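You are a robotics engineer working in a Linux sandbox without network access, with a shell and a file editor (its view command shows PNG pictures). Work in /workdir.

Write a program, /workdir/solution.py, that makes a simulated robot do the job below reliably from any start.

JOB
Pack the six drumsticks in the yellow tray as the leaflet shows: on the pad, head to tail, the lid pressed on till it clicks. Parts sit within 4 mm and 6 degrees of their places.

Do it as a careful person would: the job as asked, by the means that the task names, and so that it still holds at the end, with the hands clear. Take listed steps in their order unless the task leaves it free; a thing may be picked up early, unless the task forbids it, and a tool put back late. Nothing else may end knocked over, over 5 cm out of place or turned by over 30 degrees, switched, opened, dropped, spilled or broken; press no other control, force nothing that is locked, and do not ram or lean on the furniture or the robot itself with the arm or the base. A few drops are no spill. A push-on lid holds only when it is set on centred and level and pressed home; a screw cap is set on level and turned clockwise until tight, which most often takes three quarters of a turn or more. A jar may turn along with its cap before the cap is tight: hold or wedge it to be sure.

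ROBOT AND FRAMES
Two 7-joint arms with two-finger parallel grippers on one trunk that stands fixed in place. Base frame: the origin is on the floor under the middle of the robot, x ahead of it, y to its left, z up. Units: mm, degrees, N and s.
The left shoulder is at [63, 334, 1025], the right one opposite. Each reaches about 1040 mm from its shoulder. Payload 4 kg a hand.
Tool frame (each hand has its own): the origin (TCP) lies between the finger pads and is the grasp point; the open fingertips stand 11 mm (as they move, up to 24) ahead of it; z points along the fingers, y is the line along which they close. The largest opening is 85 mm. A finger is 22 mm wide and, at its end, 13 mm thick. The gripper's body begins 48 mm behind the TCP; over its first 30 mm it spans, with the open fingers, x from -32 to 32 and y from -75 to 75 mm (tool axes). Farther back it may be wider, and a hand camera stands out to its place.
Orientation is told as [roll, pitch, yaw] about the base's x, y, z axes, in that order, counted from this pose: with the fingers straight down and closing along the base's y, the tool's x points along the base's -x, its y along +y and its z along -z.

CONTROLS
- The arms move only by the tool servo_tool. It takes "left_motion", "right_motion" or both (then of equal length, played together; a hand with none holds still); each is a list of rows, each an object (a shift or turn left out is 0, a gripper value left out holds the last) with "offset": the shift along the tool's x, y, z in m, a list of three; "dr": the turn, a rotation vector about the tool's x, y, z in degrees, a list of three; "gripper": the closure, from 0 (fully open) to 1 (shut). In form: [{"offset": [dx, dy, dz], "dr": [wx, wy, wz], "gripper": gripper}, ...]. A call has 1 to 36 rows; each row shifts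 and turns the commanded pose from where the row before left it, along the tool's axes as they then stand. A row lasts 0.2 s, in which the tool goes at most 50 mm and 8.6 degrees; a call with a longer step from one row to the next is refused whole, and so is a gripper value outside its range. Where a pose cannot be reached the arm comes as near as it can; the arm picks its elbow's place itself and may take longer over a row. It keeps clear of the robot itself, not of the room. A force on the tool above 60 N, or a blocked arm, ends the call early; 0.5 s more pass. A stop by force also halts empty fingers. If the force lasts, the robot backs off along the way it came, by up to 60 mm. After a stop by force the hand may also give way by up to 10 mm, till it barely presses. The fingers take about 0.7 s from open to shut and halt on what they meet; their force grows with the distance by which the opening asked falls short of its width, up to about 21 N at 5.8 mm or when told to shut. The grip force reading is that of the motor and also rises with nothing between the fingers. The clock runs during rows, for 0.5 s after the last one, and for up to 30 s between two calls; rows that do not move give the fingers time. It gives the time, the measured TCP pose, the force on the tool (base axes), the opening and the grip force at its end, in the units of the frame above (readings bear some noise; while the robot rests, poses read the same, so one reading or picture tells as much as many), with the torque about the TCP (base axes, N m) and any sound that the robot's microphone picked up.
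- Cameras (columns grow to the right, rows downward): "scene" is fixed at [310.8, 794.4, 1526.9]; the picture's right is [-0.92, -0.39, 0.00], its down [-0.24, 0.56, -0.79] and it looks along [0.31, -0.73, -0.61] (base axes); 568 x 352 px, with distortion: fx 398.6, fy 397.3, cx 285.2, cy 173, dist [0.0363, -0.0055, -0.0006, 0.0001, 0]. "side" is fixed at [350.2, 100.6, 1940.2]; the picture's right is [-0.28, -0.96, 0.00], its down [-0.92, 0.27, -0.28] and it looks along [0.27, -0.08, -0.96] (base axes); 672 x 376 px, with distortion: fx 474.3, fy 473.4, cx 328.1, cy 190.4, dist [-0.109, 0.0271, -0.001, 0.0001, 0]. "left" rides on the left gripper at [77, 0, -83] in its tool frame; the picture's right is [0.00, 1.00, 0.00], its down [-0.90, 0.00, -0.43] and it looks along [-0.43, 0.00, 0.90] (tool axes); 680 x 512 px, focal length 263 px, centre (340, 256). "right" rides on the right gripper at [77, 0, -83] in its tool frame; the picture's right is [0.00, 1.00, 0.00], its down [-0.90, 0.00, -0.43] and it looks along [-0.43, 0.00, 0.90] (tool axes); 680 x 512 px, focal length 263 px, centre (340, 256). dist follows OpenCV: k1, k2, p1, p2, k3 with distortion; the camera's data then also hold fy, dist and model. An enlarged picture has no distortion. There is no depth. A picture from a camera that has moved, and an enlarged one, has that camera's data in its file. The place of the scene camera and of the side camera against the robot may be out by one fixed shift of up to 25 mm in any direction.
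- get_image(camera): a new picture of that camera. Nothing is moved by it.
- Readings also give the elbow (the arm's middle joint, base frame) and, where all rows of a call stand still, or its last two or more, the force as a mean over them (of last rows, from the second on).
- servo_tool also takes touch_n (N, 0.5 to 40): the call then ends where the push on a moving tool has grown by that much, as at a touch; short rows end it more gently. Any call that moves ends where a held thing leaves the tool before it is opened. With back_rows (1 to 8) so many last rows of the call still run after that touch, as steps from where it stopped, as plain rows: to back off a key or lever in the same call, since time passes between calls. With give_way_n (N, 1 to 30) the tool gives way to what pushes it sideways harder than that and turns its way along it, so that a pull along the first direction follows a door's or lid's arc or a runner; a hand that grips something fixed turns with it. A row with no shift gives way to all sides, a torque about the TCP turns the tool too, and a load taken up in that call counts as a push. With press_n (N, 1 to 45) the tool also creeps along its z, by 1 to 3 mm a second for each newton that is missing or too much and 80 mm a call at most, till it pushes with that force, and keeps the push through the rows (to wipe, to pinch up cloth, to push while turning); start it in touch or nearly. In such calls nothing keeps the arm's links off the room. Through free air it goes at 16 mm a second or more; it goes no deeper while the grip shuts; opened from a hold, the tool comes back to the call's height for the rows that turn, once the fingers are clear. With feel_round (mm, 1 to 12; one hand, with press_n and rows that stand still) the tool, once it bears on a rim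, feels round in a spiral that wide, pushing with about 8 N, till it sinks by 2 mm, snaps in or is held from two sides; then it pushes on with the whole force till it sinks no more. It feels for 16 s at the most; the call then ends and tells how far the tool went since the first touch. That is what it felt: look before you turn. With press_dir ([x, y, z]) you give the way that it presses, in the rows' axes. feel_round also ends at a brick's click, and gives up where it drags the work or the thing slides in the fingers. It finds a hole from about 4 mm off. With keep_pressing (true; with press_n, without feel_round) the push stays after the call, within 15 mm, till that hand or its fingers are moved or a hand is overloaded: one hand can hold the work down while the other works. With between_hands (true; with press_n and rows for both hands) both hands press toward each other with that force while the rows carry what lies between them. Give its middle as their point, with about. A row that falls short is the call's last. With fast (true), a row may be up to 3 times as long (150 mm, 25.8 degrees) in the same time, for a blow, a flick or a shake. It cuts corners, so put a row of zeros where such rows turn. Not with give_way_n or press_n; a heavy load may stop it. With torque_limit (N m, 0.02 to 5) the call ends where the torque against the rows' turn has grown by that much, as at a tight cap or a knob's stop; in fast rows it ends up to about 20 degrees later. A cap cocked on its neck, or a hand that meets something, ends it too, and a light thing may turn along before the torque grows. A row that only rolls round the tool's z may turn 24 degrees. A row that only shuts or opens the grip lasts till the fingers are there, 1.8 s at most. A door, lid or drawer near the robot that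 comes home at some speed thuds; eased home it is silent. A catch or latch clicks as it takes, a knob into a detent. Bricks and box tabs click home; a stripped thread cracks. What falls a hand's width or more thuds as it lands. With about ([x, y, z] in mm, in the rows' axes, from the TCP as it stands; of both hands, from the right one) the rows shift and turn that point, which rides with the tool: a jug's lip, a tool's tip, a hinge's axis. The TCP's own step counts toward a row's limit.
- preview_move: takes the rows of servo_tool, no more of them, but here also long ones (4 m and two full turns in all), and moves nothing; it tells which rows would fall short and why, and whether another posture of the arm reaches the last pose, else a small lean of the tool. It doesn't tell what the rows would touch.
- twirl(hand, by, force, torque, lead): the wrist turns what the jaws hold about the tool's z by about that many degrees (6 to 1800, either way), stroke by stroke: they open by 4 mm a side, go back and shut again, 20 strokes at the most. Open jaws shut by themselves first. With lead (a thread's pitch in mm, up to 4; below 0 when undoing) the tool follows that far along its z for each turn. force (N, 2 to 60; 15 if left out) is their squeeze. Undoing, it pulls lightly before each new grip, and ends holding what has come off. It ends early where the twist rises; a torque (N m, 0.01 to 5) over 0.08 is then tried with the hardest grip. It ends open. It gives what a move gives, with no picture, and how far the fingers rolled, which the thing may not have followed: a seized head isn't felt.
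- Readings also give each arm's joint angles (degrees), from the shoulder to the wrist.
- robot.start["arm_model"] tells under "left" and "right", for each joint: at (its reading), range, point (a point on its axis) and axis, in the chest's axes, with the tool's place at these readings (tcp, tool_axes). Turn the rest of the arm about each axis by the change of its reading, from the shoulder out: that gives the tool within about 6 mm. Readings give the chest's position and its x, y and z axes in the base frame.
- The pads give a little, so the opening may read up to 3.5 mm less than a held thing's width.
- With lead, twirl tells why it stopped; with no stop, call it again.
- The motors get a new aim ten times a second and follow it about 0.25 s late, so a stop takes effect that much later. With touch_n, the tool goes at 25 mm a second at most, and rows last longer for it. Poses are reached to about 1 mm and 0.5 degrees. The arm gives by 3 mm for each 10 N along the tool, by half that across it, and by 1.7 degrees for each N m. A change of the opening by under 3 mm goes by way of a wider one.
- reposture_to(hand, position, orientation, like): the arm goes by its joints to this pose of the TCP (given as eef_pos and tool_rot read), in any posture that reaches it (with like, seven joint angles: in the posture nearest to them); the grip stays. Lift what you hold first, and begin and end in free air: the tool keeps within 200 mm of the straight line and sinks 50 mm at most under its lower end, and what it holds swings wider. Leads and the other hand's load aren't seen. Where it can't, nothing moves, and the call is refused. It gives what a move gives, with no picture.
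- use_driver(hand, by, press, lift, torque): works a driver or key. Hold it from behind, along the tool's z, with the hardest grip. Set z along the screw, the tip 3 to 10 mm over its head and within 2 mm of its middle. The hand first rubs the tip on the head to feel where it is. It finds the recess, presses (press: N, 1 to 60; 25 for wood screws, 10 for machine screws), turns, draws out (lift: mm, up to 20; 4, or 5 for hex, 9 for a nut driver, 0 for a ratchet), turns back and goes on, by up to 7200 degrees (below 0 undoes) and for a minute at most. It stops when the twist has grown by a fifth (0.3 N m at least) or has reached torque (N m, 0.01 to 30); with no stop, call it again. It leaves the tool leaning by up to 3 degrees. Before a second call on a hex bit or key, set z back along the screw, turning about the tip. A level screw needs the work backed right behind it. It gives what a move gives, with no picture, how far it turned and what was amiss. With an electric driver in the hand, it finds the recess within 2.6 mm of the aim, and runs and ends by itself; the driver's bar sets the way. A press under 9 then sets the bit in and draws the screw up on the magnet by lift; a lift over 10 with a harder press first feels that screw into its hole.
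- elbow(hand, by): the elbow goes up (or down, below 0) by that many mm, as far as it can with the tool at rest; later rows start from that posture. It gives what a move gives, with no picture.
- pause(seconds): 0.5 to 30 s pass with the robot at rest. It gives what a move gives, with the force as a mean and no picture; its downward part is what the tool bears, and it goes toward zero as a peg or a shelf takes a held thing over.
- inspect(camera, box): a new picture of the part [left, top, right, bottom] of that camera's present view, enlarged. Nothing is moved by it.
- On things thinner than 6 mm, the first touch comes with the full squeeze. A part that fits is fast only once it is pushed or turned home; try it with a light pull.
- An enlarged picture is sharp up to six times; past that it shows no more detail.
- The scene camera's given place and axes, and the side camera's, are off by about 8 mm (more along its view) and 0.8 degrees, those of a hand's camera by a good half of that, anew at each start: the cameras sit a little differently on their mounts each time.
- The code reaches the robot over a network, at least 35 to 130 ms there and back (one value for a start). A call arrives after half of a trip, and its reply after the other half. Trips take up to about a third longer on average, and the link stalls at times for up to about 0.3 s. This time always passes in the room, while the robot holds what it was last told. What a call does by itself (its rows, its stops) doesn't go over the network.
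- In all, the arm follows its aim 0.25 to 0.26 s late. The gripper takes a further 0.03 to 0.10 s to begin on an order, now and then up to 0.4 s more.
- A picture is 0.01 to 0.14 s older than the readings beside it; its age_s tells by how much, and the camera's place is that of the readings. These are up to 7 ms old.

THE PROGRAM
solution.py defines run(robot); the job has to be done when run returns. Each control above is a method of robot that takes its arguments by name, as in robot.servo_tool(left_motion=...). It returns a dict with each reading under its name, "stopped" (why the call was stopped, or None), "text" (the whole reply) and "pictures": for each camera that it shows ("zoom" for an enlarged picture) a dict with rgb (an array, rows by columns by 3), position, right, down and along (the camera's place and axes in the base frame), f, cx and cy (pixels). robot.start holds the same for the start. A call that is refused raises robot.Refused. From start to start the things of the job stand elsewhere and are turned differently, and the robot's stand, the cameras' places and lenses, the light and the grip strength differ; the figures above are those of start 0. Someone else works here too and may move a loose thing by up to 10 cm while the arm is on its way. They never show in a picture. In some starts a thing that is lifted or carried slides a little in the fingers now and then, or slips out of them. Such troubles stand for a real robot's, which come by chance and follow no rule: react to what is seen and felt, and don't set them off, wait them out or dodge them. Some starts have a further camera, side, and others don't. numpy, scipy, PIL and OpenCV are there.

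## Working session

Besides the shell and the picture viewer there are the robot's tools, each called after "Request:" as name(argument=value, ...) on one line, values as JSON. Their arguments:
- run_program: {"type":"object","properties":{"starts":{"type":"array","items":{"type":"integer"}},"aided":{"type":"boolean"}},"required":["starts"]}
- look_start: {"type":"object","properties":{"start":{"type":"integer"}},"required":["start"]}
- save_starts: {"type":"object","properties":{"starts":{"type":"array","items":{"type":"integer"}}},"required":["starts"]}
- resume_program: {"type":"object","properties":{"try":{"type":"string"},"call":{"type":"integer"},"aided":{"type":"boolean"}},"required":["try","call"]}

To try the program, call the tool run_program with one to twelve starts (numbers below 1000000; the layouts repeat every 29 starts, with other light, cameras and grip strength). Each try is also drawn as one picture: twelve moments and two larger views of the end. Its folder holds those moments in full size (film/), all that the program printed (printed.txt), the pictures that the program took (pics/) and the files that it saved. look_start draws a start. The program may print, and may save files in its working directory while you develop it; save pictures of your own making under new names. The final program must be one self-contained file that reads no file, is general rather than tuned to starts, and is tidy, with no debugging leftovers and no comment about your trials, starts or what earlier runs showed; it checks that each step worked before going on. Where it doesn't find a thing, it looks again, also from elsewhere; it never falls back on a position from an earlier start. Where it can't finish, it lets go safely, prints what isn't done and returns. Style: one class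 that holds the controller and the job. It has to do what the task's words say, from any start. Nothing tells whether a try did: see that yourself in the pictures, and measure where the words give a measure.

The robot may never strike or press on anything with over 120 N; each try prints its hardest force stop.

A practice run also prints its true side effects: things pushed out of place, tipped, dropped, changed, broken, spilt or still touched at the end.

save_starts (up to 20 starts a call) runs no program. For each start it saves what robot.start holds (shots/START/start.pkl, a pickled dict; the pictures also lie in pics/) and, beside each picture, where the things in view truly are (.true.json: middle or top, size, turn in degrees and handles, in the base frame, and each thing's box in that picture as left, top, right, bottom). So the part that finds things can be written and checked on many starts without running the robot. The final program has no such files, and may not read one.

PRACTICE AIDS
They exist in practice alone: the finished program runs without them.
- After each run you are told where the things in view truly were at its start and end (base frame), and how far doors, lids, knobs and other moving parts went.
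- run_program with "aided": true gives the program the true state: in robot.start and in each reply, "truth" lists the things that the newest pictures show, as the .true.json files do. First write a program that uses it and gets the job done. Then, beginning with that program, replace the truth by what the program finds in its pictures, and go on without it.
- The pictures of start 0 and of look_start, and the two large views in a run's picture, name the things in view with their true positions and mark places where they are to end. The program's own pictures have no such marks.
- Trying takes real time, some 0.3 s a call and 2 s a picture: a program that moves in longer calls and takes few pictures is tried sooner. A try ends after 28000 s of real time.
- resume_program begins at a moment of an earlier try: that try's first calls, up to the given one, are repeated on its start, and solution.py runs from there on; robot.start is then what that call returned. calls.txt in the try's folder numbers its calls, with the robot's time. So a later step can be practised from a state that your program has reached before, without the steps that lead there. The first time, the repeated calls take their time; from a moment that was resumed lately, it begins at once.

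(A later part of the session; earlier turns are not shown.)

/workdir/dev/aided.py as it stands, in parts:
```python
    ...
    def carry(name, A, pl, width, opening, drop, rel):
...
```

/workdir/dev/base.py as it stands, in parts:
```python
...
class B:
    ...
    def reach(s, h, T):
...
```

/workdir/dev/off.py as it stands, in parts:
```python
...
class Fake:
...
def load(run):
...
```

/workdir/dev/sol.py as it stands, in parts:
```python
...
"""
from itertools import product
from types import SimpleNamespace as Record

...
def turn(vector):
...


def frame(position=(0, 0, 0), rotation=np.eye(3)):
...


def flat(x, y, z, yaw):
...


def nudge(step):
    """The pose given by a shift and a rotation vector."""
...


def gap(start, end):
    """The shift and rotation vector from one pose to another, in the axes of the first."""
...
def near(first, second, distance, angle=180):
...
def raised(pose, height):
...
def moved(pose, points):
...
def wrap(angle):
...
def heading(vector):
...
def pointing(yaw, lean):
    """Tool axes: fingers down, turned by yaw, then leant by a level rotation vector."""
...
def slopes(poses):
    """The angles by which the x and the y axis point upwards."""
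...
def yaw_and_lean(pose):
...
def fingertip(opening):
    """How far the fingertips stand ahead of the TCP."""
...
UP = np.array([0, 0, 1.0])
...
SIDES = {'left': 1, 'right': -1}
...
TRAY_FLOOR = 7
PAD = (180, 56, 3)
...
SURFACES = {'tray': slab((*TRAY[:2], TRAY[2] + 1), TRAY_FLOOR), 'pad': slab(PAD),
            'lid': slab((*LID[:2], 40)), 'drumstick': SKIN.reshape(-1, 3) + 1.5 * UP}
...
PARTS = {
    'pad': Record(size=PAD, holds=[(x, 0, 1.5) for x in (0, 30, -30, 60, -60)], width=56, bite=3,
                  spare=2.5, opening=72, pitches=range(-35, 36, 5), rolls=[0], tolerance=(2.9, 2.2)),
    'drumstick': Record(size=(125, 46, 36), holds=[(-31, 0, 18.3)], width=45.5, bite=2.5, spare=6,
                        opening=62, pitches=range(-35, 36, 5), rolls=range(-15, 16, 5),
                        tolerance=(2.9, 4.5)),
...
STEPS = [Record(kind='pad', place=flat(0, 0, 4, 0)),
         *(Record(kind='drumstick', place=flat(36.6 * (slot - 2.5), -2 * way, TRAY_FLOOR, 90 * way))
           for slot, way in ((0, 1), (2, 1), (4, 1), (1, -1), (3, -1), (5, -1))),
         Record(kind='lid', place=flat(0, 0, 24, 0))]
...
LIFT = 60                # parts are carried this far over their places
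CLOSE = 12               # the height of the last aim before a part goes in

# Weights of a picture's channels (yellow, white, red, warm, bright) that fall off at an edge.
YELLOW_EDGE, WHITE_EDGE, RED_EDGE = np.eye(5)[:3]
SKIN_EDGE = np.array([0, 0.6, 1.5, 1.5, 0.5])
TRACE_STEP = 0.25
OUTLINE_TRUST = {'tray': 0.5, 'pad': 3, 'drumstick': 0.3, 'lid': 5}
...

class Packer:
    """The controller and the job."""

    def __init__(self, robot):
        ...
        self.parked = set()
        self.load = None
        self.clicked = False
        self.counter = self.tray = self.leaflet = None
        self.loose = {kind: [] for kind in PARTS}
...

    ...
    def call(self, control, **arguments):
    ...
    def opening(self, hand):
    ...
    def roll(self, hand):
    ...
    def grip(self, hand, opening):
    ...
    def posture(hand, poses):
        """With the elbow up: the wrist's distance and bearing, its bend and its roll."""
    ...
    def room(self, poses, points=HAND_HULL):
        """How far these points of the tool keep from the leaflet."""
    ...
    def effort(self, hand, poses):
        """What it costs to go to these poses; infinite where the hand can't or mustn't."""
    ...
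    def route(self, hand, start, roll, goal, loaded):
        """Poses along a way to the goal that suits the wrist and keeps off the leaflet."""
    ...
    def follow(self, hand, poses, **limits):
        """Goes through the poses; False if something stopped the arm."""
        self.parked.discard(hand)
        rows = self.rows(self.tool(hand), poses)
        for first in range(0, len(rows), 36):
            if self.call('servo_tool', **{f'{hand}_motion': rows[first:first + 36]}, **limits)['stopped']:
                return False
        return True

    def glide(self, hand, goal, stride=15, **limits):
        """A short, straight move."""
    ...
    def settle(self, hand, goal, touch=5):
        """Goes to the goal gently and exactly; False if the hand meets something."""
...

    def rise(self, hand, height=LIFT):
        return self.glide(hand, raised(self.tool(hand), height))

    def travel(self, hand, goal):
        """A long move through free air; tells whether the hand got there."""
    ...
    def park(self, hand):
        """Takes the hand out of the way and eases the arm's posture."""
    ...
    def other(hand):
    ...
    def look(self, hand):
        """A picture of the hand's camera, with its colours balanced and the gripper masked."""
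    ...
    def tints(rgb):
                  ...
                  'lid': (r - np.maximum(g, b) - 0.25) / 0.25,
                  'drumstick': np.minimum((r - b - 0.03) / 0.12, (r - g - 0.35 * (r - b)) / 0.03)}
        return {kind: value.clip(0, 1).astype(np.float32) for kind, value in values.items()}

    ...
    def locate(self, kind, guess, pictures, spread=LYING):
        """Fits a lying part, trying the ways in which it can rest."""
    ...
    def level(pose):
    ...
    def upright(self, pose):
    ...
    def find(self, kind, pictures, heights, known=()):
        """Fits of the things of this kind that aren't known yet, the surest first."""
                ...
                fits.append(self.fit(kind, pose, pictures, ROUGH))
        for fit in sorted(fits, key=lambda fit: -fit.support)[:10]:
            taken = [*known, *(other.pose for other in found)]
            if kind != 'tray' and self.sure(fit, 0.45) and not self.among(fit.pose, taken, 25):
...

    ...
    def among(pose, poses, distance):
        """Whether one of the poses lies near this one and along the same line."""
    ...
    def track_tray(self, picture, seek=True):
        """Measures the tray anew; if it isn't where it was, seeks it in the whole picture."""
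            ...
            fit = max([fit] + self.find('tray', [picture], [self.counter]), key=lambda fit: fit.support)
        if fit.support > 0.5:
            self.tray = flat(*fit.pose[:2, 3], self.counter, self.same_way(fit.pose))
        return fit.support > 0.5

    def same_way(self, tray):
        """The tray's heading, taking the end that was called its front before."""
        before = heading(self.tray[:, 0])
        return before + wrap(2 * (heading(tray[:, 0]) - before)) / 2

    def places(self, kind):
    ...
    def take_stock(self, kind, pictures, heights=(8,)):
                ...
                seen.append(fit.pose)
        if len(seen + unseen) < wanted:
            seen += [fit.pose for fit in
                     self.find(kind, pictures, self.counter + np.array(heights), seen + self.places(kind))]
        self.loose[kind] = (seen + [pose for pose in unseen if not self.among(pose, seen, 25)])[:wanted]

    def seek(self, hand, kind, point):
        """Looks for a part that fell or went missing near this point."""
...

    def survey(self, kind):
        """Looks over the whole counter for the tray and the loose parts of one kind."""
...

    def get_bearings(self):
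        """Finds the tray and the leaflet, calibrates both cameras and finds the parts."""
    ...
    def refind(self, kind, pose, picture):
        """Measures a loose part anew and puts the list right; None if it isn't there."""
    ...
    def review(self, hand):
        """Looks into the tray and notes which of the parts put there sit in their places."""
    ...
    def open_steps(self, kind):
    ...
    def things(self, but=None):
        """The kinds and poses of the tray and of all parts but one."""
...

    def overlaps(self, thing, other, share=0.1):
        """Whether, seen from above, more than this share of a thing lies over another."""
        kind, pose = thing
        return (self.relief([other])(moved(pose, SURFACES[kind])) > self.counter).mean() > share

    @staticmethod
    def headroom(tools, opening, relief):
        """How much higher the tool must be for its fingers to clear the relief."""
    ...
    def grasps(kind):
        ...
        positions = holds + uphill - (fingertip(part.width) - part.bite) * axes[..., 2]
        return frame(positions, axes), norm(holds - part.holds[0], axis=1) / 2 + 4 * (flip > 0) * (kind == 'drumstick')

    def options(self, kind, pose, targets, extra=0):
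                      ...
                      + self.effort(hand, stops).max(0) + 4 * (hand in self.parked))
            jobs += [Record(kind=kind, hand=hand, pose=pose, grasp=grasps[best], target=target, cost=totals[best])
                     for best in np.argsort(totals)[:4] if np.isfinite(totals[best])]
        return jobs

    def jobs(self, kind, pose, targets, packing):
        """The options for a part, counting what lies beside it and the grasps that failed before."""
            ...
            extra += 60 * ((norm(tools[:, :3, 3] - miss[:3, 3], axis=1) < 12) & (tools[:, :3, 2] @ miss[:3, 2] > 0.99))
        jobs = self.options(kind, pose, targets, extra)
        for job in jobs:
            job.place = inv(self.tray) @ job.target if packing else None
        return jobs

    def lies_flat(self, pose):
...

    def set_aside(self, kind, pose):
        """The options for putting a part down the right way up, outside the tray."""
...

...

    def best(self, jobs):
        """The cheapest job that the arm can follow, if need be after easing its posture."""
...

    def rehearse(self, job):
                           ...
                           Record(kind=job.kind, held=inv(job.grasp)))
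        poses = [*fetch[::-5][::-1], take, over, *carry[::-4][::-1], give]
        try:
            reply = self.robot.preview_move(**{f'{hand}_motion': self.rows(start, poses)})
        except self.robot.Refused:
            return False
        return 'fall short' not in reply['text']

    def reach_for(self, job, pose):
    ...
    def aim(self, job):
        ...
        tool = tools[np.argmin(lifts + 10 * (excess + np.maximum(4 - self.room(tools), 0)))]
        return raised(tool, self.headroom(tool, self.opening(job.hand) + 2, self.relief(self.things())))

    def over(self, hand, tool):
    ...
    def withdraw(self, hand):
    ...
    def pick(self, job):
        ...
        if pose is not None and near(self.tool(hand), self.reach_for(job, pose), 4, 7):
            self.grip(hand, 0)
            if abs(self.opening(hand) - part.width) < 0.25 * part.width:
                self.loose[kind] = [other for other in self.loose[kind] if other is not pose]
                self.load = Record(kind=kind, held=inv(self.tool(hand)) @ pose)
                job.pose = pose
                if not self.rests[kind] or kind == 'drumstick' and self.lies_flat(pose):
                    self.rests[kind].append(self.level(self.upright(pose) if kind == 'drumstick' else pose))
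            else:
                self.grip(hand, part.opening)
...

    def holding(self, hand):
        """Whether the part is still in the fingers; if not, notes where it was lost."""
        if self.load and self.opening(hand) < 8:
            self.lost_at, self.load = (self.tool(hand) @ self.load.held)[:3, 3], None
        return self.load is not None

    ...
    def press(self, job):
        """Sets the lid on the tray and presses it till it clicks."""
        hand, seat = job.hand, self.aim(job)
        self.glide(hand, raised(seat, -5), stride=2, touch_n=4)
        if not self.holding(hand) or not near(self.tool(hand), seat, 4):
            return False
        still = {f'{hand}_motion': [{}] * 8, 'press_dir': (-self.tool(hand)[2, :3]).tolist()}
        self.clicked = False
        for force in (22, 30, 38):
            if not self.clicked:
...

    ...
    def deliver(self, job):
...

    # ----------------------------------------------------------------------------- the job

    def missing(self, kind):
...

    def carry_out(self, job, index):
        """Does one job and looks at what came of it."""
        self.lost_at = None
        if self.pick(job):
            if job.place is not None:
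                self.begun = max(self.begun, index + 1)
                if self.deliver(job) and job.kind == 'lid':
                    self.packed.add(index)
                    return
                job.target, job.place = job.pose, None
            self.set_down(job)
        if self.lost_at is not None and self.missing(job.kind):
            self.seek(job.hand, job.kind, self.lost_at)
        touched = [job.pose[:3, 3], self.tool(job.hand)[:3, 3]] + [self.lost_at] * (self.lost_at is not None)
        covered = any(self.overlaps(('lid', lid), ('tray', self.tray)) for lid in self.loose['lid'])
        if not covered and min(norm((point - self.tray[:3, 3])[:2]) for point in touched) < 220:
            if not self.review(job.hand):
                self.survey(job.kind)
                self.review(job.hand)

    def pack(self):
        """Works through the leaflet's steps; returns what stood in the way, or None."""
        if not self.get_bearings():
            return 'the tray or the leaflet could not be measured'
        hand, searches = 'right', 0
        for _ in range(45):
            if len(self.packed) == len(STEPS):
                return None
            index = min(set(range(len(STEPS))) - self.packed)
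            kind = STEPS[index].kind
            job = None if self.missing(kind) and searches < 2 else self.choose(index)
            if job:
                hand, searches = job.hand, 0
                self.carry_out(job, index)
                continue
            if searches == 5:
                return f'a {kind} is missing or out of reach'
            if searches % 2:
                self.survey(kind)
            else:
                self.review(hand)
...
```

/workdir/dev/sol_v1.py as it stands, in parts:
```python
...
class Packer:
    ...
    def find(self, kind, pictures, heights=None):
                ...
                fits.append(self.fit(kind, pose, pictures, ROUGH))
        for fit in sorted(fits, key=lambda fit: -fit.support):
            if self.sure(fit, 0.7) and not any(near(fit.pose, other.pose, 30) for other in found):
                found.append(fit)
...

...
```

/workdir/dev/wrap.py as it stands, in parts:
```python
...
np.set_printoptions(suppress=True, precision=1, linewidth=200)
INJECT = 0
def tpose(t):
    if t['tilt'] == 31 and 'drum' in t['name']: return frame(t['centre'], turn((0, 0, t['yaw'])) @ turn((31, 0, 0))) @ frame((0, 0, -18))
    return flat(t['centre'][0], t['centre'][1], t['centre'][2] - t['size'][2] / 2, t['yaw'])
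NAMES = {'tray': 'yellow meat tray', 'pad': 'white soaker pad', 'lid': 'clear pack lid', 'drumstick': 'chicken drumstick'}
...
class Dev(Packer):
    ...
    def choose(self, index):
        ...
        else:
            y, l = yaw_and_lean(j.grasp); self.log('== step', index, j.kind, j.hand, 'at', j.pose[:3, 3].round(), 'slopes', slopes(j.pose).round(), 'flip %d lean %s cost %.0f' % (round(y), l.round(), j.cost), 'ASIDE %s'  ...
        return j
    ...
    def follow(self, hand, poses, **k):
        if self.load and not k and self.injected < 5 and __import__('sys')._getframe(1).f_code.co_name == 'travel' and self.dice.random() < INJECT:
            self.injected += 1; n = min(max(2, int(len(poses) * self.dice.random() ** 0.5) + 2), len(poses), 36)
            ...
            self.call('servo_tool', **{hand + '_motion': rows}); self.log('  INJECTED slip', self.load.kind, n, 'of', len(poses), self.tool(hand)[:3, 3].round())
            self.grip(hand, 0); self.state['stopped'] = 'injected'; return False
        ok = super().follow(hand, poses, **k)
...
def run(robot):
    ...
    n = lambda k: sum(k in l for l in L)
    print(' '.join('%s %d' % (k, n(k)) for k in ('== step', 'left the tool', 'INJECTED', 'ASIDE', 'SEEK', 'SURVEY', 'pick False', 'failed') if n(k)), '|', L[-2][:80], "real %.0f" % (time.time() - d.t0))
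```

View /workdir/view/a.png

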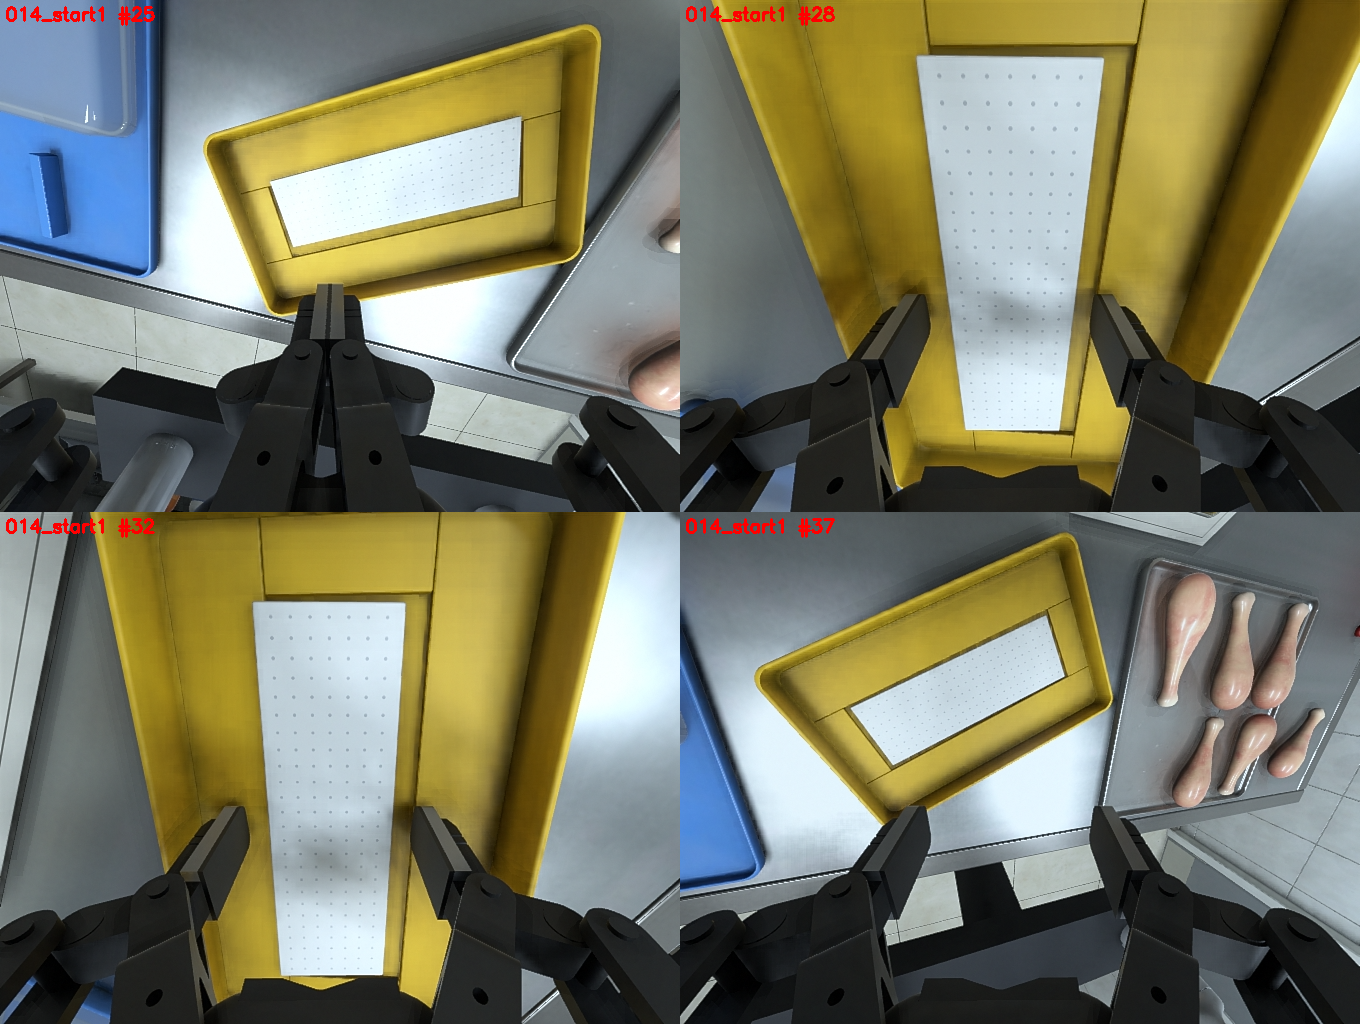

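```bash
cd /workdir && cat > dev/e2.py <<'E'

class Exp(Dev):
    def restore(self, run, n):
        D = pickle.load(open('/workdir/runs/%s/meta.pkl' % run, 'rb'))
        self.mount, self.shift, self.leaflet, self.counter = D['mount'], D['shift'], D['leaflet'], D['counter']
        self.tray = D['meta'][n]['tray']; self.parked.add('right')
    def run(self):
        self.restore('014_start1', 26); h = 'left'
        self.grip(h, 76); pose = self.tray @ flat(0, -6, 6, 0)
        g = min((frame((0, 0, 3 + fingertip(76)), pointing(y, (0, 0))) for y in (90, -90)), key=lambda g: abs(self.posture(h, pose @ g).roll))
        for k, (dx, dy, dyaw, f) in enumerate([(0, 0, 0, 2), (3, 0, 0, 2), (-2, 2, 0, 1), (0, 0, 1.5, 2), (0, 0, 0, 4), (3, -3, 0, 6), (0,0,0,2)]):
            self.travel(h, raised(self.level(pose) @ g, 70)); p = self.look(h)
            self.track_tray(p); pose = self.locate('pad', pose, [p]).pose
            T = self.true('tray', self.tray); self.log('NOW pad', gap(T @ STEPS[0].place, self.true('pad', pose)), 'est', gap(self.tray @ STEPS[0].place, pose), 'tray', T[:2, 3], heading(T[:, 0]))
            tool = self.level(pose) @ g
            self.glide(h, raised(tool, 8), touch_n=4); self.settle(h, raised(tool, 6))
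            self.glide(h, raised(tool, -5), stride=1, touch_n=1.5)
            self.log(' touch at', gap(tool, self.tool(h)), self.state[h + '_ft_force'])
            goal = self.tray @ flat(dx, dy, 0, dyaw) @ inv(flat(*pose[:2, 3], self.counter, heading(pose[:, 0]))) @ self.tool(h)
            self.call('servo_tool', left_motion=[{}] * 4, press_n=f); self.log(' pressed', gap(tool, self.tool(h)), self.state[h + '_ft_force'])
            goal[2, 3] = self.tool(h)[2, 3]
            self.glide(h, goal, stride=1.5, press_n=f); self.log(' want', (dx, dy, dyaw, f), 'left', gap(goal, self.tool(h)), self.state[h + '_ft_force'])
            self.glide(h, raised(self.tool(h), 20))
Dev = Exp
E
cat dev/sol.py dev/wrap.py dev/e2.py > solution.py; python - <<'E'
import json,glob,numpy as np
for s in range(29):
    T=[t for f in glob.glob('/workdir/shots/%d/pics/*.true.json'%s) for t in (lambda j: j if isinstance(j,list) else j.get('things',j))(json.load(open(f))) if t['name'].startswith('yellow')][:1]
    print(s,[ (t['centre'][:2],t['yaw'],round(np.hypot(t['centre'][0]-60,t['centre'][1]-330))) for t in T],end='; ')
E
```

```text
0 [([617.0, 26.0], -38.0, 635)]; 1 [([630.0, 102.0], 119.0, 614)]; 2 [([718.0, 96.0], 85.0, 698)]; 3 [([631.0, 29.0], 134.0, 645)]; 4 [([573.0, -17.0], -91.0, 619)]; 5 [([576.0, 8.0], 99.0, 608)]; 6 [([591.0, 130.0], 168.0, 567)]; 7 [([596.0, 95.0], -2.0, 585)]; 8 [([656.0, 5.0], 3.0, 679)]; 9 [([631.0, 15.0], 19.0, 652)]; 10 [([615.0, 46.0], -149.0, 623)]; 11 [([622.0, 31.0], 1.0, 637)]; 12 [([607.0, 62.0], -172.0, 609)]; 13 [([675.0, -9.0], 28.0, 702)]; 14 [([638.0, 6.0], -171.0, 663)]; 15 [([633.0, 12.0], -128.0, 655)]; 16 [([641.0, 58.0], -74.0, 642)]; 17 [([569.0, 5.0], -87.0, 604)]; 18 [([641.0, 125.0], -117.0, 616)]; 19 [([632.0, 32.0], 2.0, 645)]; 20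 [([681.0, 9.0], 24.0, 699)]; 21 [([625.0, -40.0], 19.0, 675)]; 22 [([643.0, 27.0], -79.0, 657)]; 23 [([627.0, 216.0], -12.0, 578)]; 24 [([639.0, 57.0], -70.0, 640)]; 25 [([621.0, 82.0], 23.0, 613)]; 26 [([667.0, 170.0], 152.0, 628)]; 27 [([608.0, 53.0], -4.0, 614)]; 28 [([687.0, 142.0], -179.0, 655)]; 
```

Request:
resume_program(try="014_start1", call=68, aided=true)

```text
start 1: the program ran to its end; ended at 251 s after 71 calls; force stops 0; side effects: none; picture: runs/015_start1/film.png
truly, at the start (base frame, mm): yellow meat tray middle [630.0, 102.0, 855.0], turned 119.0 degrees; white soaker pad middle [557.0, 425.0, 859.0], turned -90.0 degrees; chicken drumstick middle [592.0, -414.0, 858.0], turned -33.0 degrees; chicken drumstick middle [574.0, -195.0, 862.0], turned -12.0 degrees; chicken drumstick middle [578.0, -282.0, 862.0], turned 176.0 degrees; chicken drumstick middle [710.0, -109.0, 862.0], turned -174.0 degrees; chicken drumstick middle [708.0, -197.0, 862.0], turned 9.0 degrees; chicken drumstick middle [709.0, -284.0, 862.0], turned -6.0 degrees; clear pack lid middle [692.0, 425.0, 867.0], turned -90.0 degrees; blue parts tray middle [642.0, 425.0, 849.0], turned -90.0 degrees
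truly, at the end (base frame, mm): yellow meat tray middle [630.0, 102.0, 855.0], turned 119.0 degrees; white soaker pad middle [631.0, 103.0, 845.0], turned -61.0 degrees; chicken drumstick middle [592.0, -414.0, 858.0], turned -33.0 degrees; chicken drumstick middle [574.0, -195.0, 862.0], turned -12.0 degrees; chicken drumstick middle [578.0, -282.0, 862.0], turned 176.0 degrees; chicken drumstick middle [710.0, -109.0, 862.0], turned -174.0 degrees; chicken drumstick middle [708.0, -197.0, 862.0], turned 9.0 degrees; chicken drumstick middle [709.0, -284.0, 862.0], turned -6.0 degrees; clear pack lid middle [692.0, 425.0, 867.0], turned -90.0 degrees; drumstick pack leaflet middle [882.0, 90.0, 973.0], turned -90.0 degrees; steel chicken tray middle [642.0, -195.0, 846.0], turned -90.0 degrees; blue parts tray middle [642.0, 425.0, 849.0], turned -90.0 degrees; measuring jug middle [1060.0, 180.0, 912.0], turned -90.0 degrees
truly, parts that move: bucket handle turns from 93 (shut) to -93 (open) degrees: 93 at the start, 93 to 93 on the way, 93 at the end
 |   250  want (0, 0, 0, 2) left [ 0.4 -0.6  0.2 -0.   0.1  0.1] [-0.5, 1.3, 2.2] real 130
```

```bash
cd /workdir && grep -v -e track_tray -e ' run pad' runs/015_start1/log.txt | cut -c1-150
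```

```text
  164 NOW pad [-0.1 -2.2 -0.5  0.   0.   0. ] est [-0.4 -1.8 -0.2 -0.6 -0.1  0. ] tray [630. 102.] 119.0
  172   STOP stopped in row 9 (left hand): the force on the tool changed by as much as w [-0.7 -0.2  5.4] [0.3, -0.2, 0.8]
  172  touch at [-0.7 -0.1 -0.4  0.   0.  -0. ] [0.3, -0.2, 0.8]
  173  pressed [-0.5 -0.  -0.2  0.   0.  -0. ] [-1.1, -0.4, 3.3]
  174  want (0, 0, 0, 2) left [ 0.6 -0.4  0.   0.   0.  -0. ] [0.3, 0.3, 2.7]
  176 NOW pad [ 0.9 -0.5 -0.5  0.   0.   0. ] est [ 0.2 -0.2  0.1 -0.  -0.1  0.1] tray [630. 102.] 119.0
  185   STOP stopped in row 10 (left hand): the force on the tool changed by as much as  [ 0.  -0.2  5. ] [0.5, -0.3, 0.5]
  185  touch at [-0.1  0.2  0.   0.   0.  -0. ] [0.5, -0.3, 0.5]
  187  pressed [-0.1  0.4  0.1  0.   0.  -0. ] [-0.1, 0.4, 2.2]
  188  want (3, 0, 0, 2) left [-0.5 -0.2 -0.2  0.   0.  -0.1] [-0.3, -1.1, 3.7]
  190 NOW pad [ 3.6  0.3 -0.5  0.   0.   0. ] est [ 2.7  0.4 -0.5 -0.1 -0.2 -0.1] tray [630. 102.] 119.0
  198   STOP stopped in row 8 (left hand): the force on the tool changed by as much as w [0.6 0.2 5.6] [0.4, -0.2, 1.1]
  198  touch at [ 0.6  0.1 -0.6  0.1  0.2  0.1] [0.4, -0.2, 1.1]
  199  pressed [ 0.6  0.1 -0.6  0.1  0.2  0.1] [-0.1, -1.2, 0.4]
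  201  want (-2, 2, 0, 1) left [ 0.1 -0.  -0.1 -0.   0.   0.1] [0.4, -0.1, -0.2]
  203 NOW pad [ 0.5  0.9 -0.5  0.   0.   0. ] est [-0.1  1.  -0.2 -0.3  0.1  0. ] tray [630. 102.] 119.0
  209   STOP stopped in row 10 (left hand): the force on the tool changed by as much as  [ 0.3 -0.3  5.8] [-0.8, 0.1, 0.9]
  209  touch at [ 0.1  0.4 -0.8  0.2  0.1 -0.1] [-0.8, 0.1, 0.9]
  211  pressed [ 0.2  0.5 -0.5  0.   0.2 -0.1] [-0.7, -0.4, 2.5]
  211  want (0, 0, 1.5, 2) left [-0.8  0.2 -0.  -0.2  0.   0.1] [-0.1, 0.1, 3.1]
  213 NOW pad [-0.4  1.4 -0.5  0.   0.   0. ] est [-0.6  1.1 -0.4 -0.1 -0.   0. ] tray [630. 102.] 119.0
  222   STOP stopped in row 9 (left hand): the force on the tool changed by as much as w [ 0.  -0.   5.5] [0.4, -1.2, 1.3]
  222  touch at [-0.   0.  -0.5 -0.   0.1  0.1] [0.4, -1.2, 1.3]
  224  pressed [ 0.1  0.4 -0.3 -0.   0.2  0.1] [-0.5, -0.2, 3.6]
  224  want (0, 0, 0, 4) left [-0.8  1.  -0.   0.   0.  -0. ] [-0.5, -1.0, 2.7]
  226 NOW pad [-0.9  0.5 -0.5  0.   0.   0. ] est [-0.5  0.8  0.  -0.2  0.   0. ] tray [630. 102.] 119.0
  235   STOP stopped in row 8 (left hand): the force on the tool changed by as much as w [0.6 1.  5.7] [-0.1, -0.5, 0.0]
  235  touch at [ 1.  -0.6 -0.7 -0.   0.1  0.2] [-0.1, -0.5, 0.0]
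  236  pressed [ 1.1 -0.  -0.3 -0.   0.2  0.2] [-1.0, 0.7, 6.5]
  238  want (3, -3, 0, 6) left [-1.   1.9 -0.   0.  -0.1 -0. ] [-1.4, -1.0, 5.0]
  240 NOW pad [ 1.3 -1.8 -0.5  0.   0.   0. ] est [ 1.2 -1.7 -0.1 -0.6 -0.2 -0.1] tray [630. 102.] 119.0
  248   STOP stopped in row 9 (left hand): the force on the tool changed by as much as w [0.6 0.2 5.7] [0.6, -1.0, 1.3]
  248  touch at [ 0.6  0.1 -0.7 -0.1  0.1 -0.2] [0.6, -1.0, 1.3]
  249  pressed [ 0.3 -0.2 -0.5 -0.1  0.1 -0.2] [1.1, 0.1, 2.6]
  250  want (0, 0, 0, 2) left [ 0.4 -0.6  0.2 -0.   0.1  0.1] [-0.5, 1.3, 2.2]
```

```bash
cd /workdir/dev && cp sol.py sol_v2.py && python - <<'E'
s=open('sol.py').read()
def rep(a,b,n=1):
    global s
    assert s.count(a)==n,(s.count(a),a)
    s=s.replace(a,b)

rep("tolerance=(2.9, 2.2)),","tolerance=(2.3, 2.2)),")
rep("""CLOSE = 12               # the height of the last aim before a part goes in
""","""CLOSE = 12               # the height of the last aim before a part goes in
SQUEEZE = 15             # the fingers are told to close by this much more than a part's width
STRADDLE = 76            # the opening with which the fingertips stand on the pad to slide it
DRIFT = 0.1              # a dropped drumstick slips towards its head by this share of the drop
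RELAY = 45               # the cost of setting a part down on the way and taking it anew
""")
rep("        self.load = None\n        self.clicked","        self.job = self.load = None\n        self.clicked")
rep('''        """Goes through the poses; False if something stopped the arm."""
        self.parked.discard(hand)
        rows = self.rows(self.tool(hand), poses)
        for first in range(0, len(rows), 36):
            if self.call('servo_tool', **{f'{hand}_motion': rows[first:first + 36]}, **limits)['stopped']:
                return False
        return True
''','''        """Goes through the poses; False if something stopped the arm or it fell short."""
        self.parked.discard(hand)
        rows = self.rows(self.tool(hand), poses)
        for first in range(0, len(rows), 36):
            if first and not near(self.tool(hand), poses[first - 1], 15, 6):
                return False
            if self.call('servo_tool', **{f'{hand}_motion': rows[first:first + 36]}, **limits)['stopped']:
                return False
        return True

    def can_follow(self, hand, poses):
        try:
            reply = self.robot.preview_move(**{f'{hand}_motion': self.rows(self.tool(hand), poses)})
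        except self.robot.Refused:
            return False
        return 'fall short' not in reply['text']
''')
rep('''    def rise(self, hand, height=LIFT):
        return self.glide(hand, raised(self.tool(hand), height))

''','')
rep("""'drumstick': np.minimum((r - b - 0.03) / 0.12, (r - g - 0.35 * (r - b)) / 0.03)}""",
    """'drumstick': np.min([(r - b - 0.03) / 0.12, (r - g - 0.35 * (r - b)) / 0.03,
                                       (0.55 - r + g) / 0.1], axis=0)}""")
rep("for fit in sorted(fits, key=lambda fit: -fit.support)[:10]:\n","for fit in sorted(fits, key=lambda fit: -fit.support):\n")
rep('''        if fit.support > 0.5:
            self.tray = flat(*fit.pose[:2, 3], self.counter, self.same_way(fit.pose))
        return fit.support > 0.5

    def same_way(self, tray):
        """The tray's heading, taking the end that was called its front before."""
        before = heading(self.tray[:, 0])
        return before + wrap(2 * (heading(tray[:, 0]) - before)) / 2
''','''        if fit.support < 0.5:
            return False
        step = gap(self.tray, self.standing(fit.pose))
        if not seek or norm(step) < 5:
            step *= np.diag(fit.weight) > 4     # only the directions that the picture shows well
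        self.tray = self.tray @ nudge(step)
        return True

    def standing(self, tray):
        """The tray's pose on the counter, with the same end called its front as before."""
        before = heading(self.tray[:, 0])
        return flat(*tray[:2, 3], self.counter, before + wrap(2 * (heading(tray[:, 0]) - before)) / 2)
''')
rep("self.tray = flat(*fit.pose[:2, 3], self.counter, self.same_way(fit.pose))","self.tray = self.standing(fit.pose)")
rep('''        if len(seen + unseen) < wanted:
            seen += [fit.pose for fit in
                     self.find(kind, pictures, self.counter + np.array(heights), seen + self.places(kind))]
        self.loose[kind] = (seen + [pose for pose in unseen if not self.among(pose, seen, 25)])[:wanted]
''','''        known = seen + [pose for pose in unseen if not self.among(pose, seen, 25)]
        if len(known) < wanted:
            fits = self.find(kind, pictures, self.counter + np.array(heights), known + self.places(kind))
            known += [fit.pose for fit in fits]
        self.loose[kind] = known[:wanted]
''')
rep('''    def overlaps(self, thing, other, share=0.1):
        """Whether, seen from above, more than this share of a thing lies over another."""
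        kind, pose = thing
        return (self.relief([other])(moved(pose, SURFACES[kind])) > self.counter).mean() > share
''','''    def overlaps(self, kind, pose, relief, share=0.1):
        """Whether, seen from above, more than this share of a part lies over the relief's things."""
        return (relief(moved(pose, SURFACES[kind])) > self.counter).mean() > share

    def over_tray(self, kind, pose):
        return self.overlaps(kind, pose, self.relief([('tray', self.tray)]), 0.05)
''')
rep('''        return frame(positions, axes), norm(holds - part.holds[0], axis=1) / 2 + 4 * (flip > 0) * (kind == 'drumstick')
''','''        costs = norm(holds - part.holds[0], axis=1) / 2
        if kind == 'drumstick':
            # The camera sees it best from over its head, unless the head then hides the knob.
            costs += np.where(flip, 4, 3 * np.maximum(-pitch - 10, 0))
        return frame(positions, axes), costs
''')
rep('''            jobs += [Record(kind=kind, hand=hand, pose=pose, grasp=grasps[best], target=target, cost=totals[best])
                     for best in np.argsort(totals)[:4] if np.isfinite(totals[best])]
        return jobs
''','''            jobs += [Job(kind, hand, pose, grasps[best], target, totals[best])
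                     for best in np.argsort(totals)[:4] if np.isfinite(totals[best])]
        return jobs

    def least_cost(self, kind, pose, target):
        return min([job.cost for job in self.options(kind, pose, [target])], default=np.inf)
''')
rep("    def jobs(self, kind, pose, targets, packing):","    def jobs(self, kind, pose, targets):")
rep('''        jobs = self.options(kind, pose, targets, extra)
        for job in jobs:
            job.place = inv(self.tray) @ job.target if packing else None
        return jobs
''','''        return self.options(kind, pose, targets, extra)
''')
a=s.index("    def set_aside(self, kind, pose):"); b=s.index("    def best(self, jobs):")
s=s[:a]+'''    def free_rests(self, kind, pose=None):
        """The places outside the tray where a part can be put down the right way up."""
        rests = list(self.rests[kind])
        if kind == 'drumstick':
            if pose is not None and self.lies_flat(pose):
                rests.append(self.level(self.upright(pose)))
            rests += [rest @ flat(0, 0, 0, 180) for rest in rests]
        relief = self.relief(self.things(but=pose))
        return [rest for rest in rests if not self.overlaps(kind, rest, relief, 0.01)
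                and (pose is None or not near(rest, pose, 15, 15))]

    def set_aside(self, kind, pose):
        return self.jobs(kind, pose, self.free_rests(kind, pose))

    def slides(self, pose, target):
        """The options for sliding the pad, with the fingertips standing apart along its length."""
        pose = self.level(pose)
        target = min((target @ flat(0, 0, 0, way) for way in (0, 180)), key=lambda end: norm(gap(pose, end)))
        jobs = []
        for hand, yaw, lean in product(SIDES, (90, -90), range(-20, 21, 5)):
            grasp = frame(PAD[2] * UP, pointing(yaw, (lean, 0))) @ frame((0, 0, -fingertip(STRADDLE)))
            cost = abs(lean) + self.effort(hand, target @ grasp) + 4 * (hand in self.parked)
            jobs.append(Job('pad', hand, self.loose['pad'][0], grasp, target, cost, inv(self.tray) @ target, True))
        return [job for job in jobs if np.isfinite(job.cost)]

    def routes_in(self, kind, pose, target):
        """The options for getting a part to the target: at once, or by way of a rest, as a
        drumstick must go that lies rolled or out of easy reach."""
        jobs = []
        if kind != 'drumstick' or abs(slopes(pose)[1]) < 15:
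            jobs = [replace(job, place=inv(self.tray) @ job.target) for job in self.jobs(kind, pose, [target])]
        if all(job.cost > RELAY for job in jobs):
            for rest in self.free_rests(kind, pose):
                onward = RELAY + min(self.least_cost(kind, rest, target), 200)
                jobs += [replace(job, cost=job.cost + onward) for job in self.jobs(kind, pose, [rest])]
        return jobs

    def choose(self, index):
        """The next job: clearing what is in the step's way, else the easiest for the step that
        also leaves easy parts for the steps after it."""
        step = STEPS[index]
        target, poses = self.tray @ step.place, self.loose[step.kind]
        strays = [(kind, pose) for kind in PARTS for pose in self.loose[kind] if self.over_tray(kind, pose)]
        for kind, pose in sorted(strays, key=lambda stray: -stray[1][2, 3]):
            if kind != step.kind or kind == 'lid' or kind == 'drumstick' and not self.lies_flat(pose):
                return self.best(self.set_aside(kind, pose))
            if kind == 'pad' and pose[2, 3] < self.counter + TRAY_FLOOR + 3 and norm(slopes(pose)) < 7:
                return self.best(self.slides(pose, target))
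        slot = self.relief([(step.kind, target)])
        in_the_way = [pose for kind, pose in strays if self.overlaps(kind, pose, slot)]
        if len(in_the_way) > 1:
            return self.best(self.set_aside(step.kind, max(in_the_way, key=lambda pose: norm(gap(pose, target)))))
        later = [self.tray @ STEPS[other].place for other in self.open_steps(step.kind) if other != index]
        table = np.reshape([min(self.least_cost(step.kind, self.level(pose), place), 2 * RELAY)
                            for pose in poses for place in later], (len(poses), len(later)))
        jobs = []
        for row, pose in enumerate(poses):
            if not in_the_way or pose is in_the_way[0]:
                others = np.delete(table, row, axis=0)
                ahead = others[linear_sum_assignment(others)].sum()
                jobs += [replace(job, cost=job.cost + ahead) for job in self.routes_in(step.kind, pose, target)]
        return self.best(jobs)

'''+s[b:]
rep('''        poses = [*fetch[::-5][::-1], take, over, *carry[::-4][::-1], give]
        try:
            reply = self.robot.preview_move(**{f'{hand}_motion': self.rows(start, poses)})
        except self.robot.Refused:
            return False
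        return 'fall short' not in reply['text']
''','''        return self.can_follow(hand, [*fetch[::-5][::-1], take, over, *carry[::-4][::-1], give])
''')
rep('''        return raised(tool, self.headroom(tool, self.opening(job.hand) + 2, self.relief(self.things())))
''','''        drop = self.headroom(tool, self.opening(job.hand) + 2, self.relief(self.things()))
        return frame(drop * (UP + DRIFT * (job.kind == 'drumstick') * target[:3, 0])) @ tool
''')
rep('''            self.grip(hand, 0)
            if abs(self.opening(hand) - part.width) < 0.25 * part.width:
''','''            self.grip(hand, part.width - SQUEEZE)
            if self.fills_fingers(hand, kind):
''')
rep('''                if not self.rests[kind] or kind == 'drumstick' and self.lies_flat(pose):
                    self.rests[kind].append(self.level(self.upright(pose) if kind == 'drumstick' else pose))
''','''                self.note_rest(kind, pose)
''')
rep('''    def holding(self, hand):
        """Whether the part is still in the fingers; if not, notes where it was lost."""
        if self.load and self.opening(hand) < 8:
''','''    def note_rest(self, kind, pose):
        """Keeps the place from which a part is taken, if parts can be put down there again."""
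        rest = self.level(self.upright(pose) if kind == 'drumstick' else pose)
        fit = self.lies_flat(pose) if kind == 'drumstick' else not self.rests[kind]
        if fit and not self.among(rest, self.rests[kind], 20):
            self.rests[kind].append(rest)

    def fills_fingers(self, hand, kind):
        return abs(self.opening(hand) - PARTS[kind].width) < SQUEEZE - 3.5

    def holding(self, hand):
        """Whether the part is still in the fingers; if not, notes where it was lost."""
        if self.load and self.opening(hand) < PARTS[self.load.kind].width - SQUEEZE + 2:
''')
rep('''        hand, seat = job.hand, self.aim(job)
        self.glide(hand, raised(seat, -5), stride=2, touch_n=4)
''','''        hand, seat = job.hand, self.aim(job)
        self.clicked = False
        self.glide(hand, raised(seat, -5), stride=2, touch_n=4)
''')
rep('''        self.clicked = False
        for force in''','''        for force in''')
rep('''    # ----------------------------------------------------------------------------- the job
''','''    def put_back(self, job):
        """Sets down a part that doesn't go in: where it came from, at a rest or, if the arm
        reaches none of these, right under the hand."""
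        hand = job.hand
        if not self.holding(hand):
            return
        below = self.level(self.tool(hand) @ self.load.held)
        below[2, 3] = self.counter
        for target in (job.pose, *self.free_rests(job.kind), below):
            back = replace(job, target=target, place=None)
            give = self.aim(back)
            way = self.route(hand, self.tool(hand), self.roll(hand), self.over(hand, give), self.load)
            if self.room(give) > 0 and self.can_follow(hand, [*way[::-2][::-1], give]):
                break
        self.set_down(back)

    def slide(self, job):
        """Slides the pad, which lies too flat in the tray to be gripped, home under the fingertips."""
        hand = job.hand
        self.grip(hand, STRADDLE)
        if not self.travel(hand, self.over(hand, self.level(job.pose) @ job.grasp)):
            self.park(hand)
            return
        picture = self.look(hand)
        pose = self.refind('pad', job.pose, picture)
        if pose is None or not near(pose, job.pose, 12, 10) or not self.track_tray(picture):
            return
        tool = self.level(pose) @ job.grasp
        if self.settle(hand, raised(tool, 8)):
            self.glide(hand, raised(tool, -5), stride=1, touch_n=1.5)
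            goal = self.tray @ job.place @ inv(self.level(pose)) @ self.tool(hand)
            goal[2, 3] = self.tool(hand)[2, 3]
            if near(self.tool(hand), tool, 5):
                self.follow(hand, [self.tool(hand)] * 4, press_n=3)
                self.glide(hand, goal, stride=1, press_n=3)
        self.withdraw(hand)

    # ----------------------------------------------------------------------------- the job
''')
a=s.index("    def carry_out(self, job, index):")
s=s[:a]+'''    def carry_out(self, job, index):
        """Does one job and looks at what came of it."""
        self.job, self.lost_at = job, None
        if job.sliding:
            self.begun = max(self.begun, index + 1)
            self.slide(job)
        elif self.pick(job):
            if job.place is None:
                self.set_down(job)
            else:
                self.begun = max(self.begun, index + 1)
                if self.deliver(job) and job.kind == 'lid':
                    self.packed.add(index)
                    return
                self.put_back(job)
        if self.lost_at is not None and self.missing(job.kind):
            self.seek(job.hand, job.kind, self.lost_at)
        touched = [job.pose[:3, 3], self.tool(job.hand)[:3, 3]] + [self.lost_at] * (self.lost_at is not None)
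        covered = any(self.over_tray('lid', lid) for lid in self.loose['lid'])
        if not covered and min(norm((point - self.tray[:3, 3])[:2]) for point in touched) < 220:
            if not self.review(job.hand):
                self.survey(job.kind)
                self.review(job.hand)

    def pack(self):
        """Works through the leaflet's steps; returns what stood in the way, or None."""
        if not self.get_bearings():
            return 'the tray or the leaflet could not be measured'
        hand, searches, tries = 'right', 0, 0
        while len(self.packed) < len(STEPS):
            index = min(set(range(len(STEPS))) - self.packed)
            kind = STEPS[index].kind
            if tries == 45:
                return 'too many tries failed'
            job = None if self.missing(kind) and searches < 2 else self.choose(index)
            if job:
                hand, searches, tries = job.hand, 0, tries + 1
                self.carry_out(job, index)
                continue
            if searches == 5:
                return f'a {kind} is missing or out of reach'
            if searches % 2:
                self.survey(kind)
            else:
                self.review(hand)
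                self.seek(hand, kind, self.tray[:3, 3])
            searches += 1
        return None

    def run(self):
        try:
            trouble = self.pack()
        except self.robot.Refused as refusal:
            trouble = f'a move was refused ({refusal})'
        if self.load:
            self.put_back(self.job)
        for hand in sorted(SIDES, key=self.opening):
            self.park(hand)
        if trouble:
            left = [STEPS[index].kind for index in range(len(STEPS)) if index not in self.packed]
            print(f'Not finished: {trouble}. Still to do: {", ".join(left)}.')
        else:
            print('Six drumsticks are packed on the pad and the lid has clicked.')


def run(robot):
    Packer(robot).run()
'''
rep('''from itertools import product
''','''from dataclasses import dataclass, replace
from itertools import product
''')
rep('''class Packer:
''','''@dataclass
class Job:
    """One move of a part by one hand."""
    kind: str
    hand: str
    pose: np.ndarray            # where the part lies
    grasp: np.ndarray           # the tool's pose in the part's frame
    target: np.ndarray
    cost: float
    place: np.ndarray = None    # the target in the tray's frame, if the part is being packed
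    sliding: bool = False


class Packer:
''')
open('sol.py','w').write(s)
E
python -c "import sol"; grep -n "overlaps\|same_way\|packing" sol.py
```

```text
885:    def overlaps(self, kind, pose, relief, share=0.1):
890:        return self.overlaps(kind, pose, self.relief([('tray', self.tray)]), 0.05)
953:        return [rest for rest in rests if not self.overlaps(kind, rest, relief, 0.01)
994:        in_the_way = [pose for kind, pose in strays if self.overlaps(kind, pose, slot)]
```

```bash
cd /workdir/dev && python - <<'E'
s=open('sol.py').read()
def rep(a,b,n=1):
    global s
    assert s.count(a)==n,(s.count(a),a)
    s=s.replace(a,b)
rep('''        pose = self.level(pose)
        target = min((target''','''        target = min((target''')
rep("self.loose['pad'][0], grasp, target","pose, grasp, target")
open('sol.py','w').write(s)
s=open('wrap.py').read()
rep("INJECT = 0\n","INJECT = 0\nFOOL = 0\nMAXINJ = 5\n")
rep("self.grip(hand, 0); self.state['stopped']","self.grip(hand, PARTS[self.load.kind].width - SQUEEZE); self.state['stopped']")
rep("self.injected < 5","self.injected < MAXINJ")
rep("'ASIDE %s' % j.target[:3, 3].round() if j.place is None else '')","'ASIDE %s' % j.target[:3, 3].round() if j.place is None else 'SLIDE' if j.sliding else '')")
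rep("'ASIDE', 'SEEK'","'FOOLED', 'SLIDE', 'ASIDE', 'SEEK'")
rep("    def survey(self, kind):","""    def carry_out(self, job, index):
        if self.dice.random() < FOOL and job.place is not None and not job.sliding:
            a = self.dice.uniform(0, 6.28); r = self.dice.uniform(20, 70); d = np.array([np.cos(a), np.sin(a), 0]) * r
            real = self.tray; self.tray = frame(d) @ real @ flat(0, 0, 0, self.dice.uniform(-15, 15)); self.log('  FOOLED tray', gap(real, self.tray))
        super().carry_out(job, index)
    def survey(self, kind):""")
open('wrap.py','w').write(s)
E
cat > t18.py <<'E'
import json,glob,sys
exec(open('off.py').read())
def things(s):
    best={}
    for f in glob.glob('/workdir/shots/%d/pics/*.true.json'%s):
        j=json.load(open(f)); j=j if isinstance(j,list) else j.get('things',j)
        for t in j: best[t['name'],tuple(t['centre'])]=t
    return list(best.values())
for s in map(int,sys.argv[1:]) if sys.argv[1:] else range(29):
    T=things(s); P=Packer(Fake()); P.counter=840.; P.rehearse=lambda j:True; P.park=lambda h:None
    get=lambda k:[tpose(t) for t in T if t['name']==NAMES[k]]
    P.tray=get('tray')[0]
    for k in PARTS: P.loose[k]=get(k)
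    L=[t for t in T if 'leaflet' in t['name']]
    foot=L[0]['centre'][0]-100 if L else 780
    P.leaflet=frame((foot,0,840),turn((0,-59.6,0)))
    out=[]; i=0; t0=time.time(); minx=999
    while i<8 and len(out)<14:
        j=P.choose(i)
        if j is None: out.append('NONE'); break
        P.loose[j.kind]=[p for p in P.loose[j.kind] if p is not j.pose]; P.note_rest(j.kind,j.pose)
        over=raised(j.pose@j.grasp,LIFT); way=P.route(j.hand,over,P.posture(j.hand,over).roll,raised(j.target@j.grasp,LIFT),Record(kind=j.kind,held=inv(j.grasp)))
        x=way[:,0,3].min(); y,l=yaw_and_lean(j.grasp)
        out.append('%s%s%s%d,%d%s'%(j.hand[0],'*' if j.place is None else '','f' if abs(y)>90 else '',round(l[1]),round(l[0]),'(x%d)'%x if x<min(520,over[0,3]-5) else ''))
        if j.place is None: P.loose[j.kind].append(j.target)
        else: P.packed.add(i); i+=1
        P.parked={P.other(j.hand)}
    print(s,'foot',foot,len(get('drumstick')),*out,'%.0fs'%(time.time()-t0),flush=True)
E
python t18.py; grep -h 'leaflet foot' ../runs/014_start1/log.txt
```

```text
0 foot 780 6 lf0,0 rf0,0 rf0,0 rf0,0 r0,0 r5,0 r10,0 lf0,0 1s
1 foot 780 6 l0,0 r10,0 r15,0 l-10,0 rf0,0 rf-5,0 rf-5,0 l0,0 1s
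2 foot 780 6 l-5,0 r15,0 r25,0 r*f20,5 l25,10 r-10,0 rf-20,0 lf-15,0 l0,6 2s
3 foot 780 6 l0,0 r15,0 r10,0 r5,0 rf0,0 rf0,0 rf0,0 l0,0 1s
4 foot 780 6 l0,0 rf0,0 rf0,0 rf0,0 rf0,0 r0,0 r10,0 l0,0 1s
5 foot 780 6 l0,0 r0,0 r10,0 rf0,0 rf0,0 rf0,0 rf0,0 l0,0 1s
6 foot 780 6 l0,0 l0,0 l-10,0 r5,0 l5,0 r0,0 rf0,0(x494) l0,0 1s
7 foot 780 6 lf0,0 r0,0(x503) r0,0 r-10,0 rf0,0 r15,0 lf0,0 lf0,0 1s
8 foot 780 6 l0,0 rf0,0 rf0,0 rf-5,-5 r0,0 rf0,5 rf20,10 lf5,2 1s
9 foot 780 6 l0,0 rf0,0 rf0,0 r0,-5 r10,0 rf0,5 r*f0,-15 lf-20,0 l0,0 2s
10 foot 780 6 l0,0 l-5,0 r5,0 r0,0 rf0,-10 r0,0 rf0,0 l0,0 1s
11 foot 780 6 lf0,0 r0,0 rf0,0 r0,-5 rf0,0 r10,0 l-10,0 lf0,0 1s
12 foot 780 6 l0,0 l-10,0 r10,0 r0,0 r0,-5 rf0,0 rf0,0 l0,0 1s
13 foot 780 6 l-10,0 rf0,0 rf0,0 r25,-10 r0,0 rf0,5 lf-25,0 l10,2 1s
14 foot 780 6 l0,0 lf-30,0 r10,0 r0,0 r0,-5 rf0,0 rf0,0 l0,0 1s
15 foot 780 6 l0,0 l-10,-5(x515) rf0,0 r0,0 r10,-5 rf0,0 rf0,0 l0,0 1s
16 foot 780 6 l0,0 rf-5,0 rf-5,0 rf0,0 r25,0 r10,0 r*f-5,-15 r5,0 l0,4 2s
17 foot 780 6 l0,0 rf0,0 rf0,0 rf0,0 r0,0 r0,0 r0,0 l0,0 1s
18 foot 780 6 l0,0 l-5,0 rf-15,5 r0,0 l0,0 r15,-5 rf0,0 l0,0 1s
19 foot 780 6 lf0,0 rf0,0 r0,0 rf-5,-5 rf0,0 r15,0 l-5,5 lf0,0 1s
20 foot 780 6 l-5,0 r0,0 rf0,0 rf0,-15 rf0,0 r25,5 lf-25,0 l5,4 2s
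21 foot 780 6 l0,0 rf0,0 rf0,0 r0,0 r0,0 rf0,0 r15,5 l-5,0 1s
22 foot 832.0 6 l0,0 rf-5,0 rf0,0 rf0,0 r15,0 r5,0 r5,0 l0,2 1s
23 foot 780 6 lf0,0 rf-10,0 rf-15,0 lf0,0 l0,0 l30,0 l25,0 lf0,0 1s
24 foot 780 6 l0,0 r-5,0 rf0,0 rf0,0 l-5,0 r10,0 r10,0 l0,0 1s
25 foot 780 6 l0,0 r0,0 rf0,0 l0,-5 rf0,0 r5,5 lf-20,0 l0,0 2s
26 foot 780 6 l0,0 l30,5 l0,0 l-10,0 rf-20,0 rf-15,0 r-10,0 l0,4 2s
27 foot 780 6 lf0,0 r0,0(x514) rf0,0 r-5,0 rf0,0 r10,0 lf-20,0 lf0,0 2s
28 foot 780 6 l0,0 r*0,0 r*0,0 r*0,0 r*0,0 r*0,0 r*0,0 r*0,0 r*0,0 r*0,0 r*0,0 r*0,0 r*0,0 r*0,0 6s
   28 leaflet foot x 779.9 slope 0.575 dy -0.001
   92 leaflet foot x 782.1 slope 0.598 dy 0.006
```

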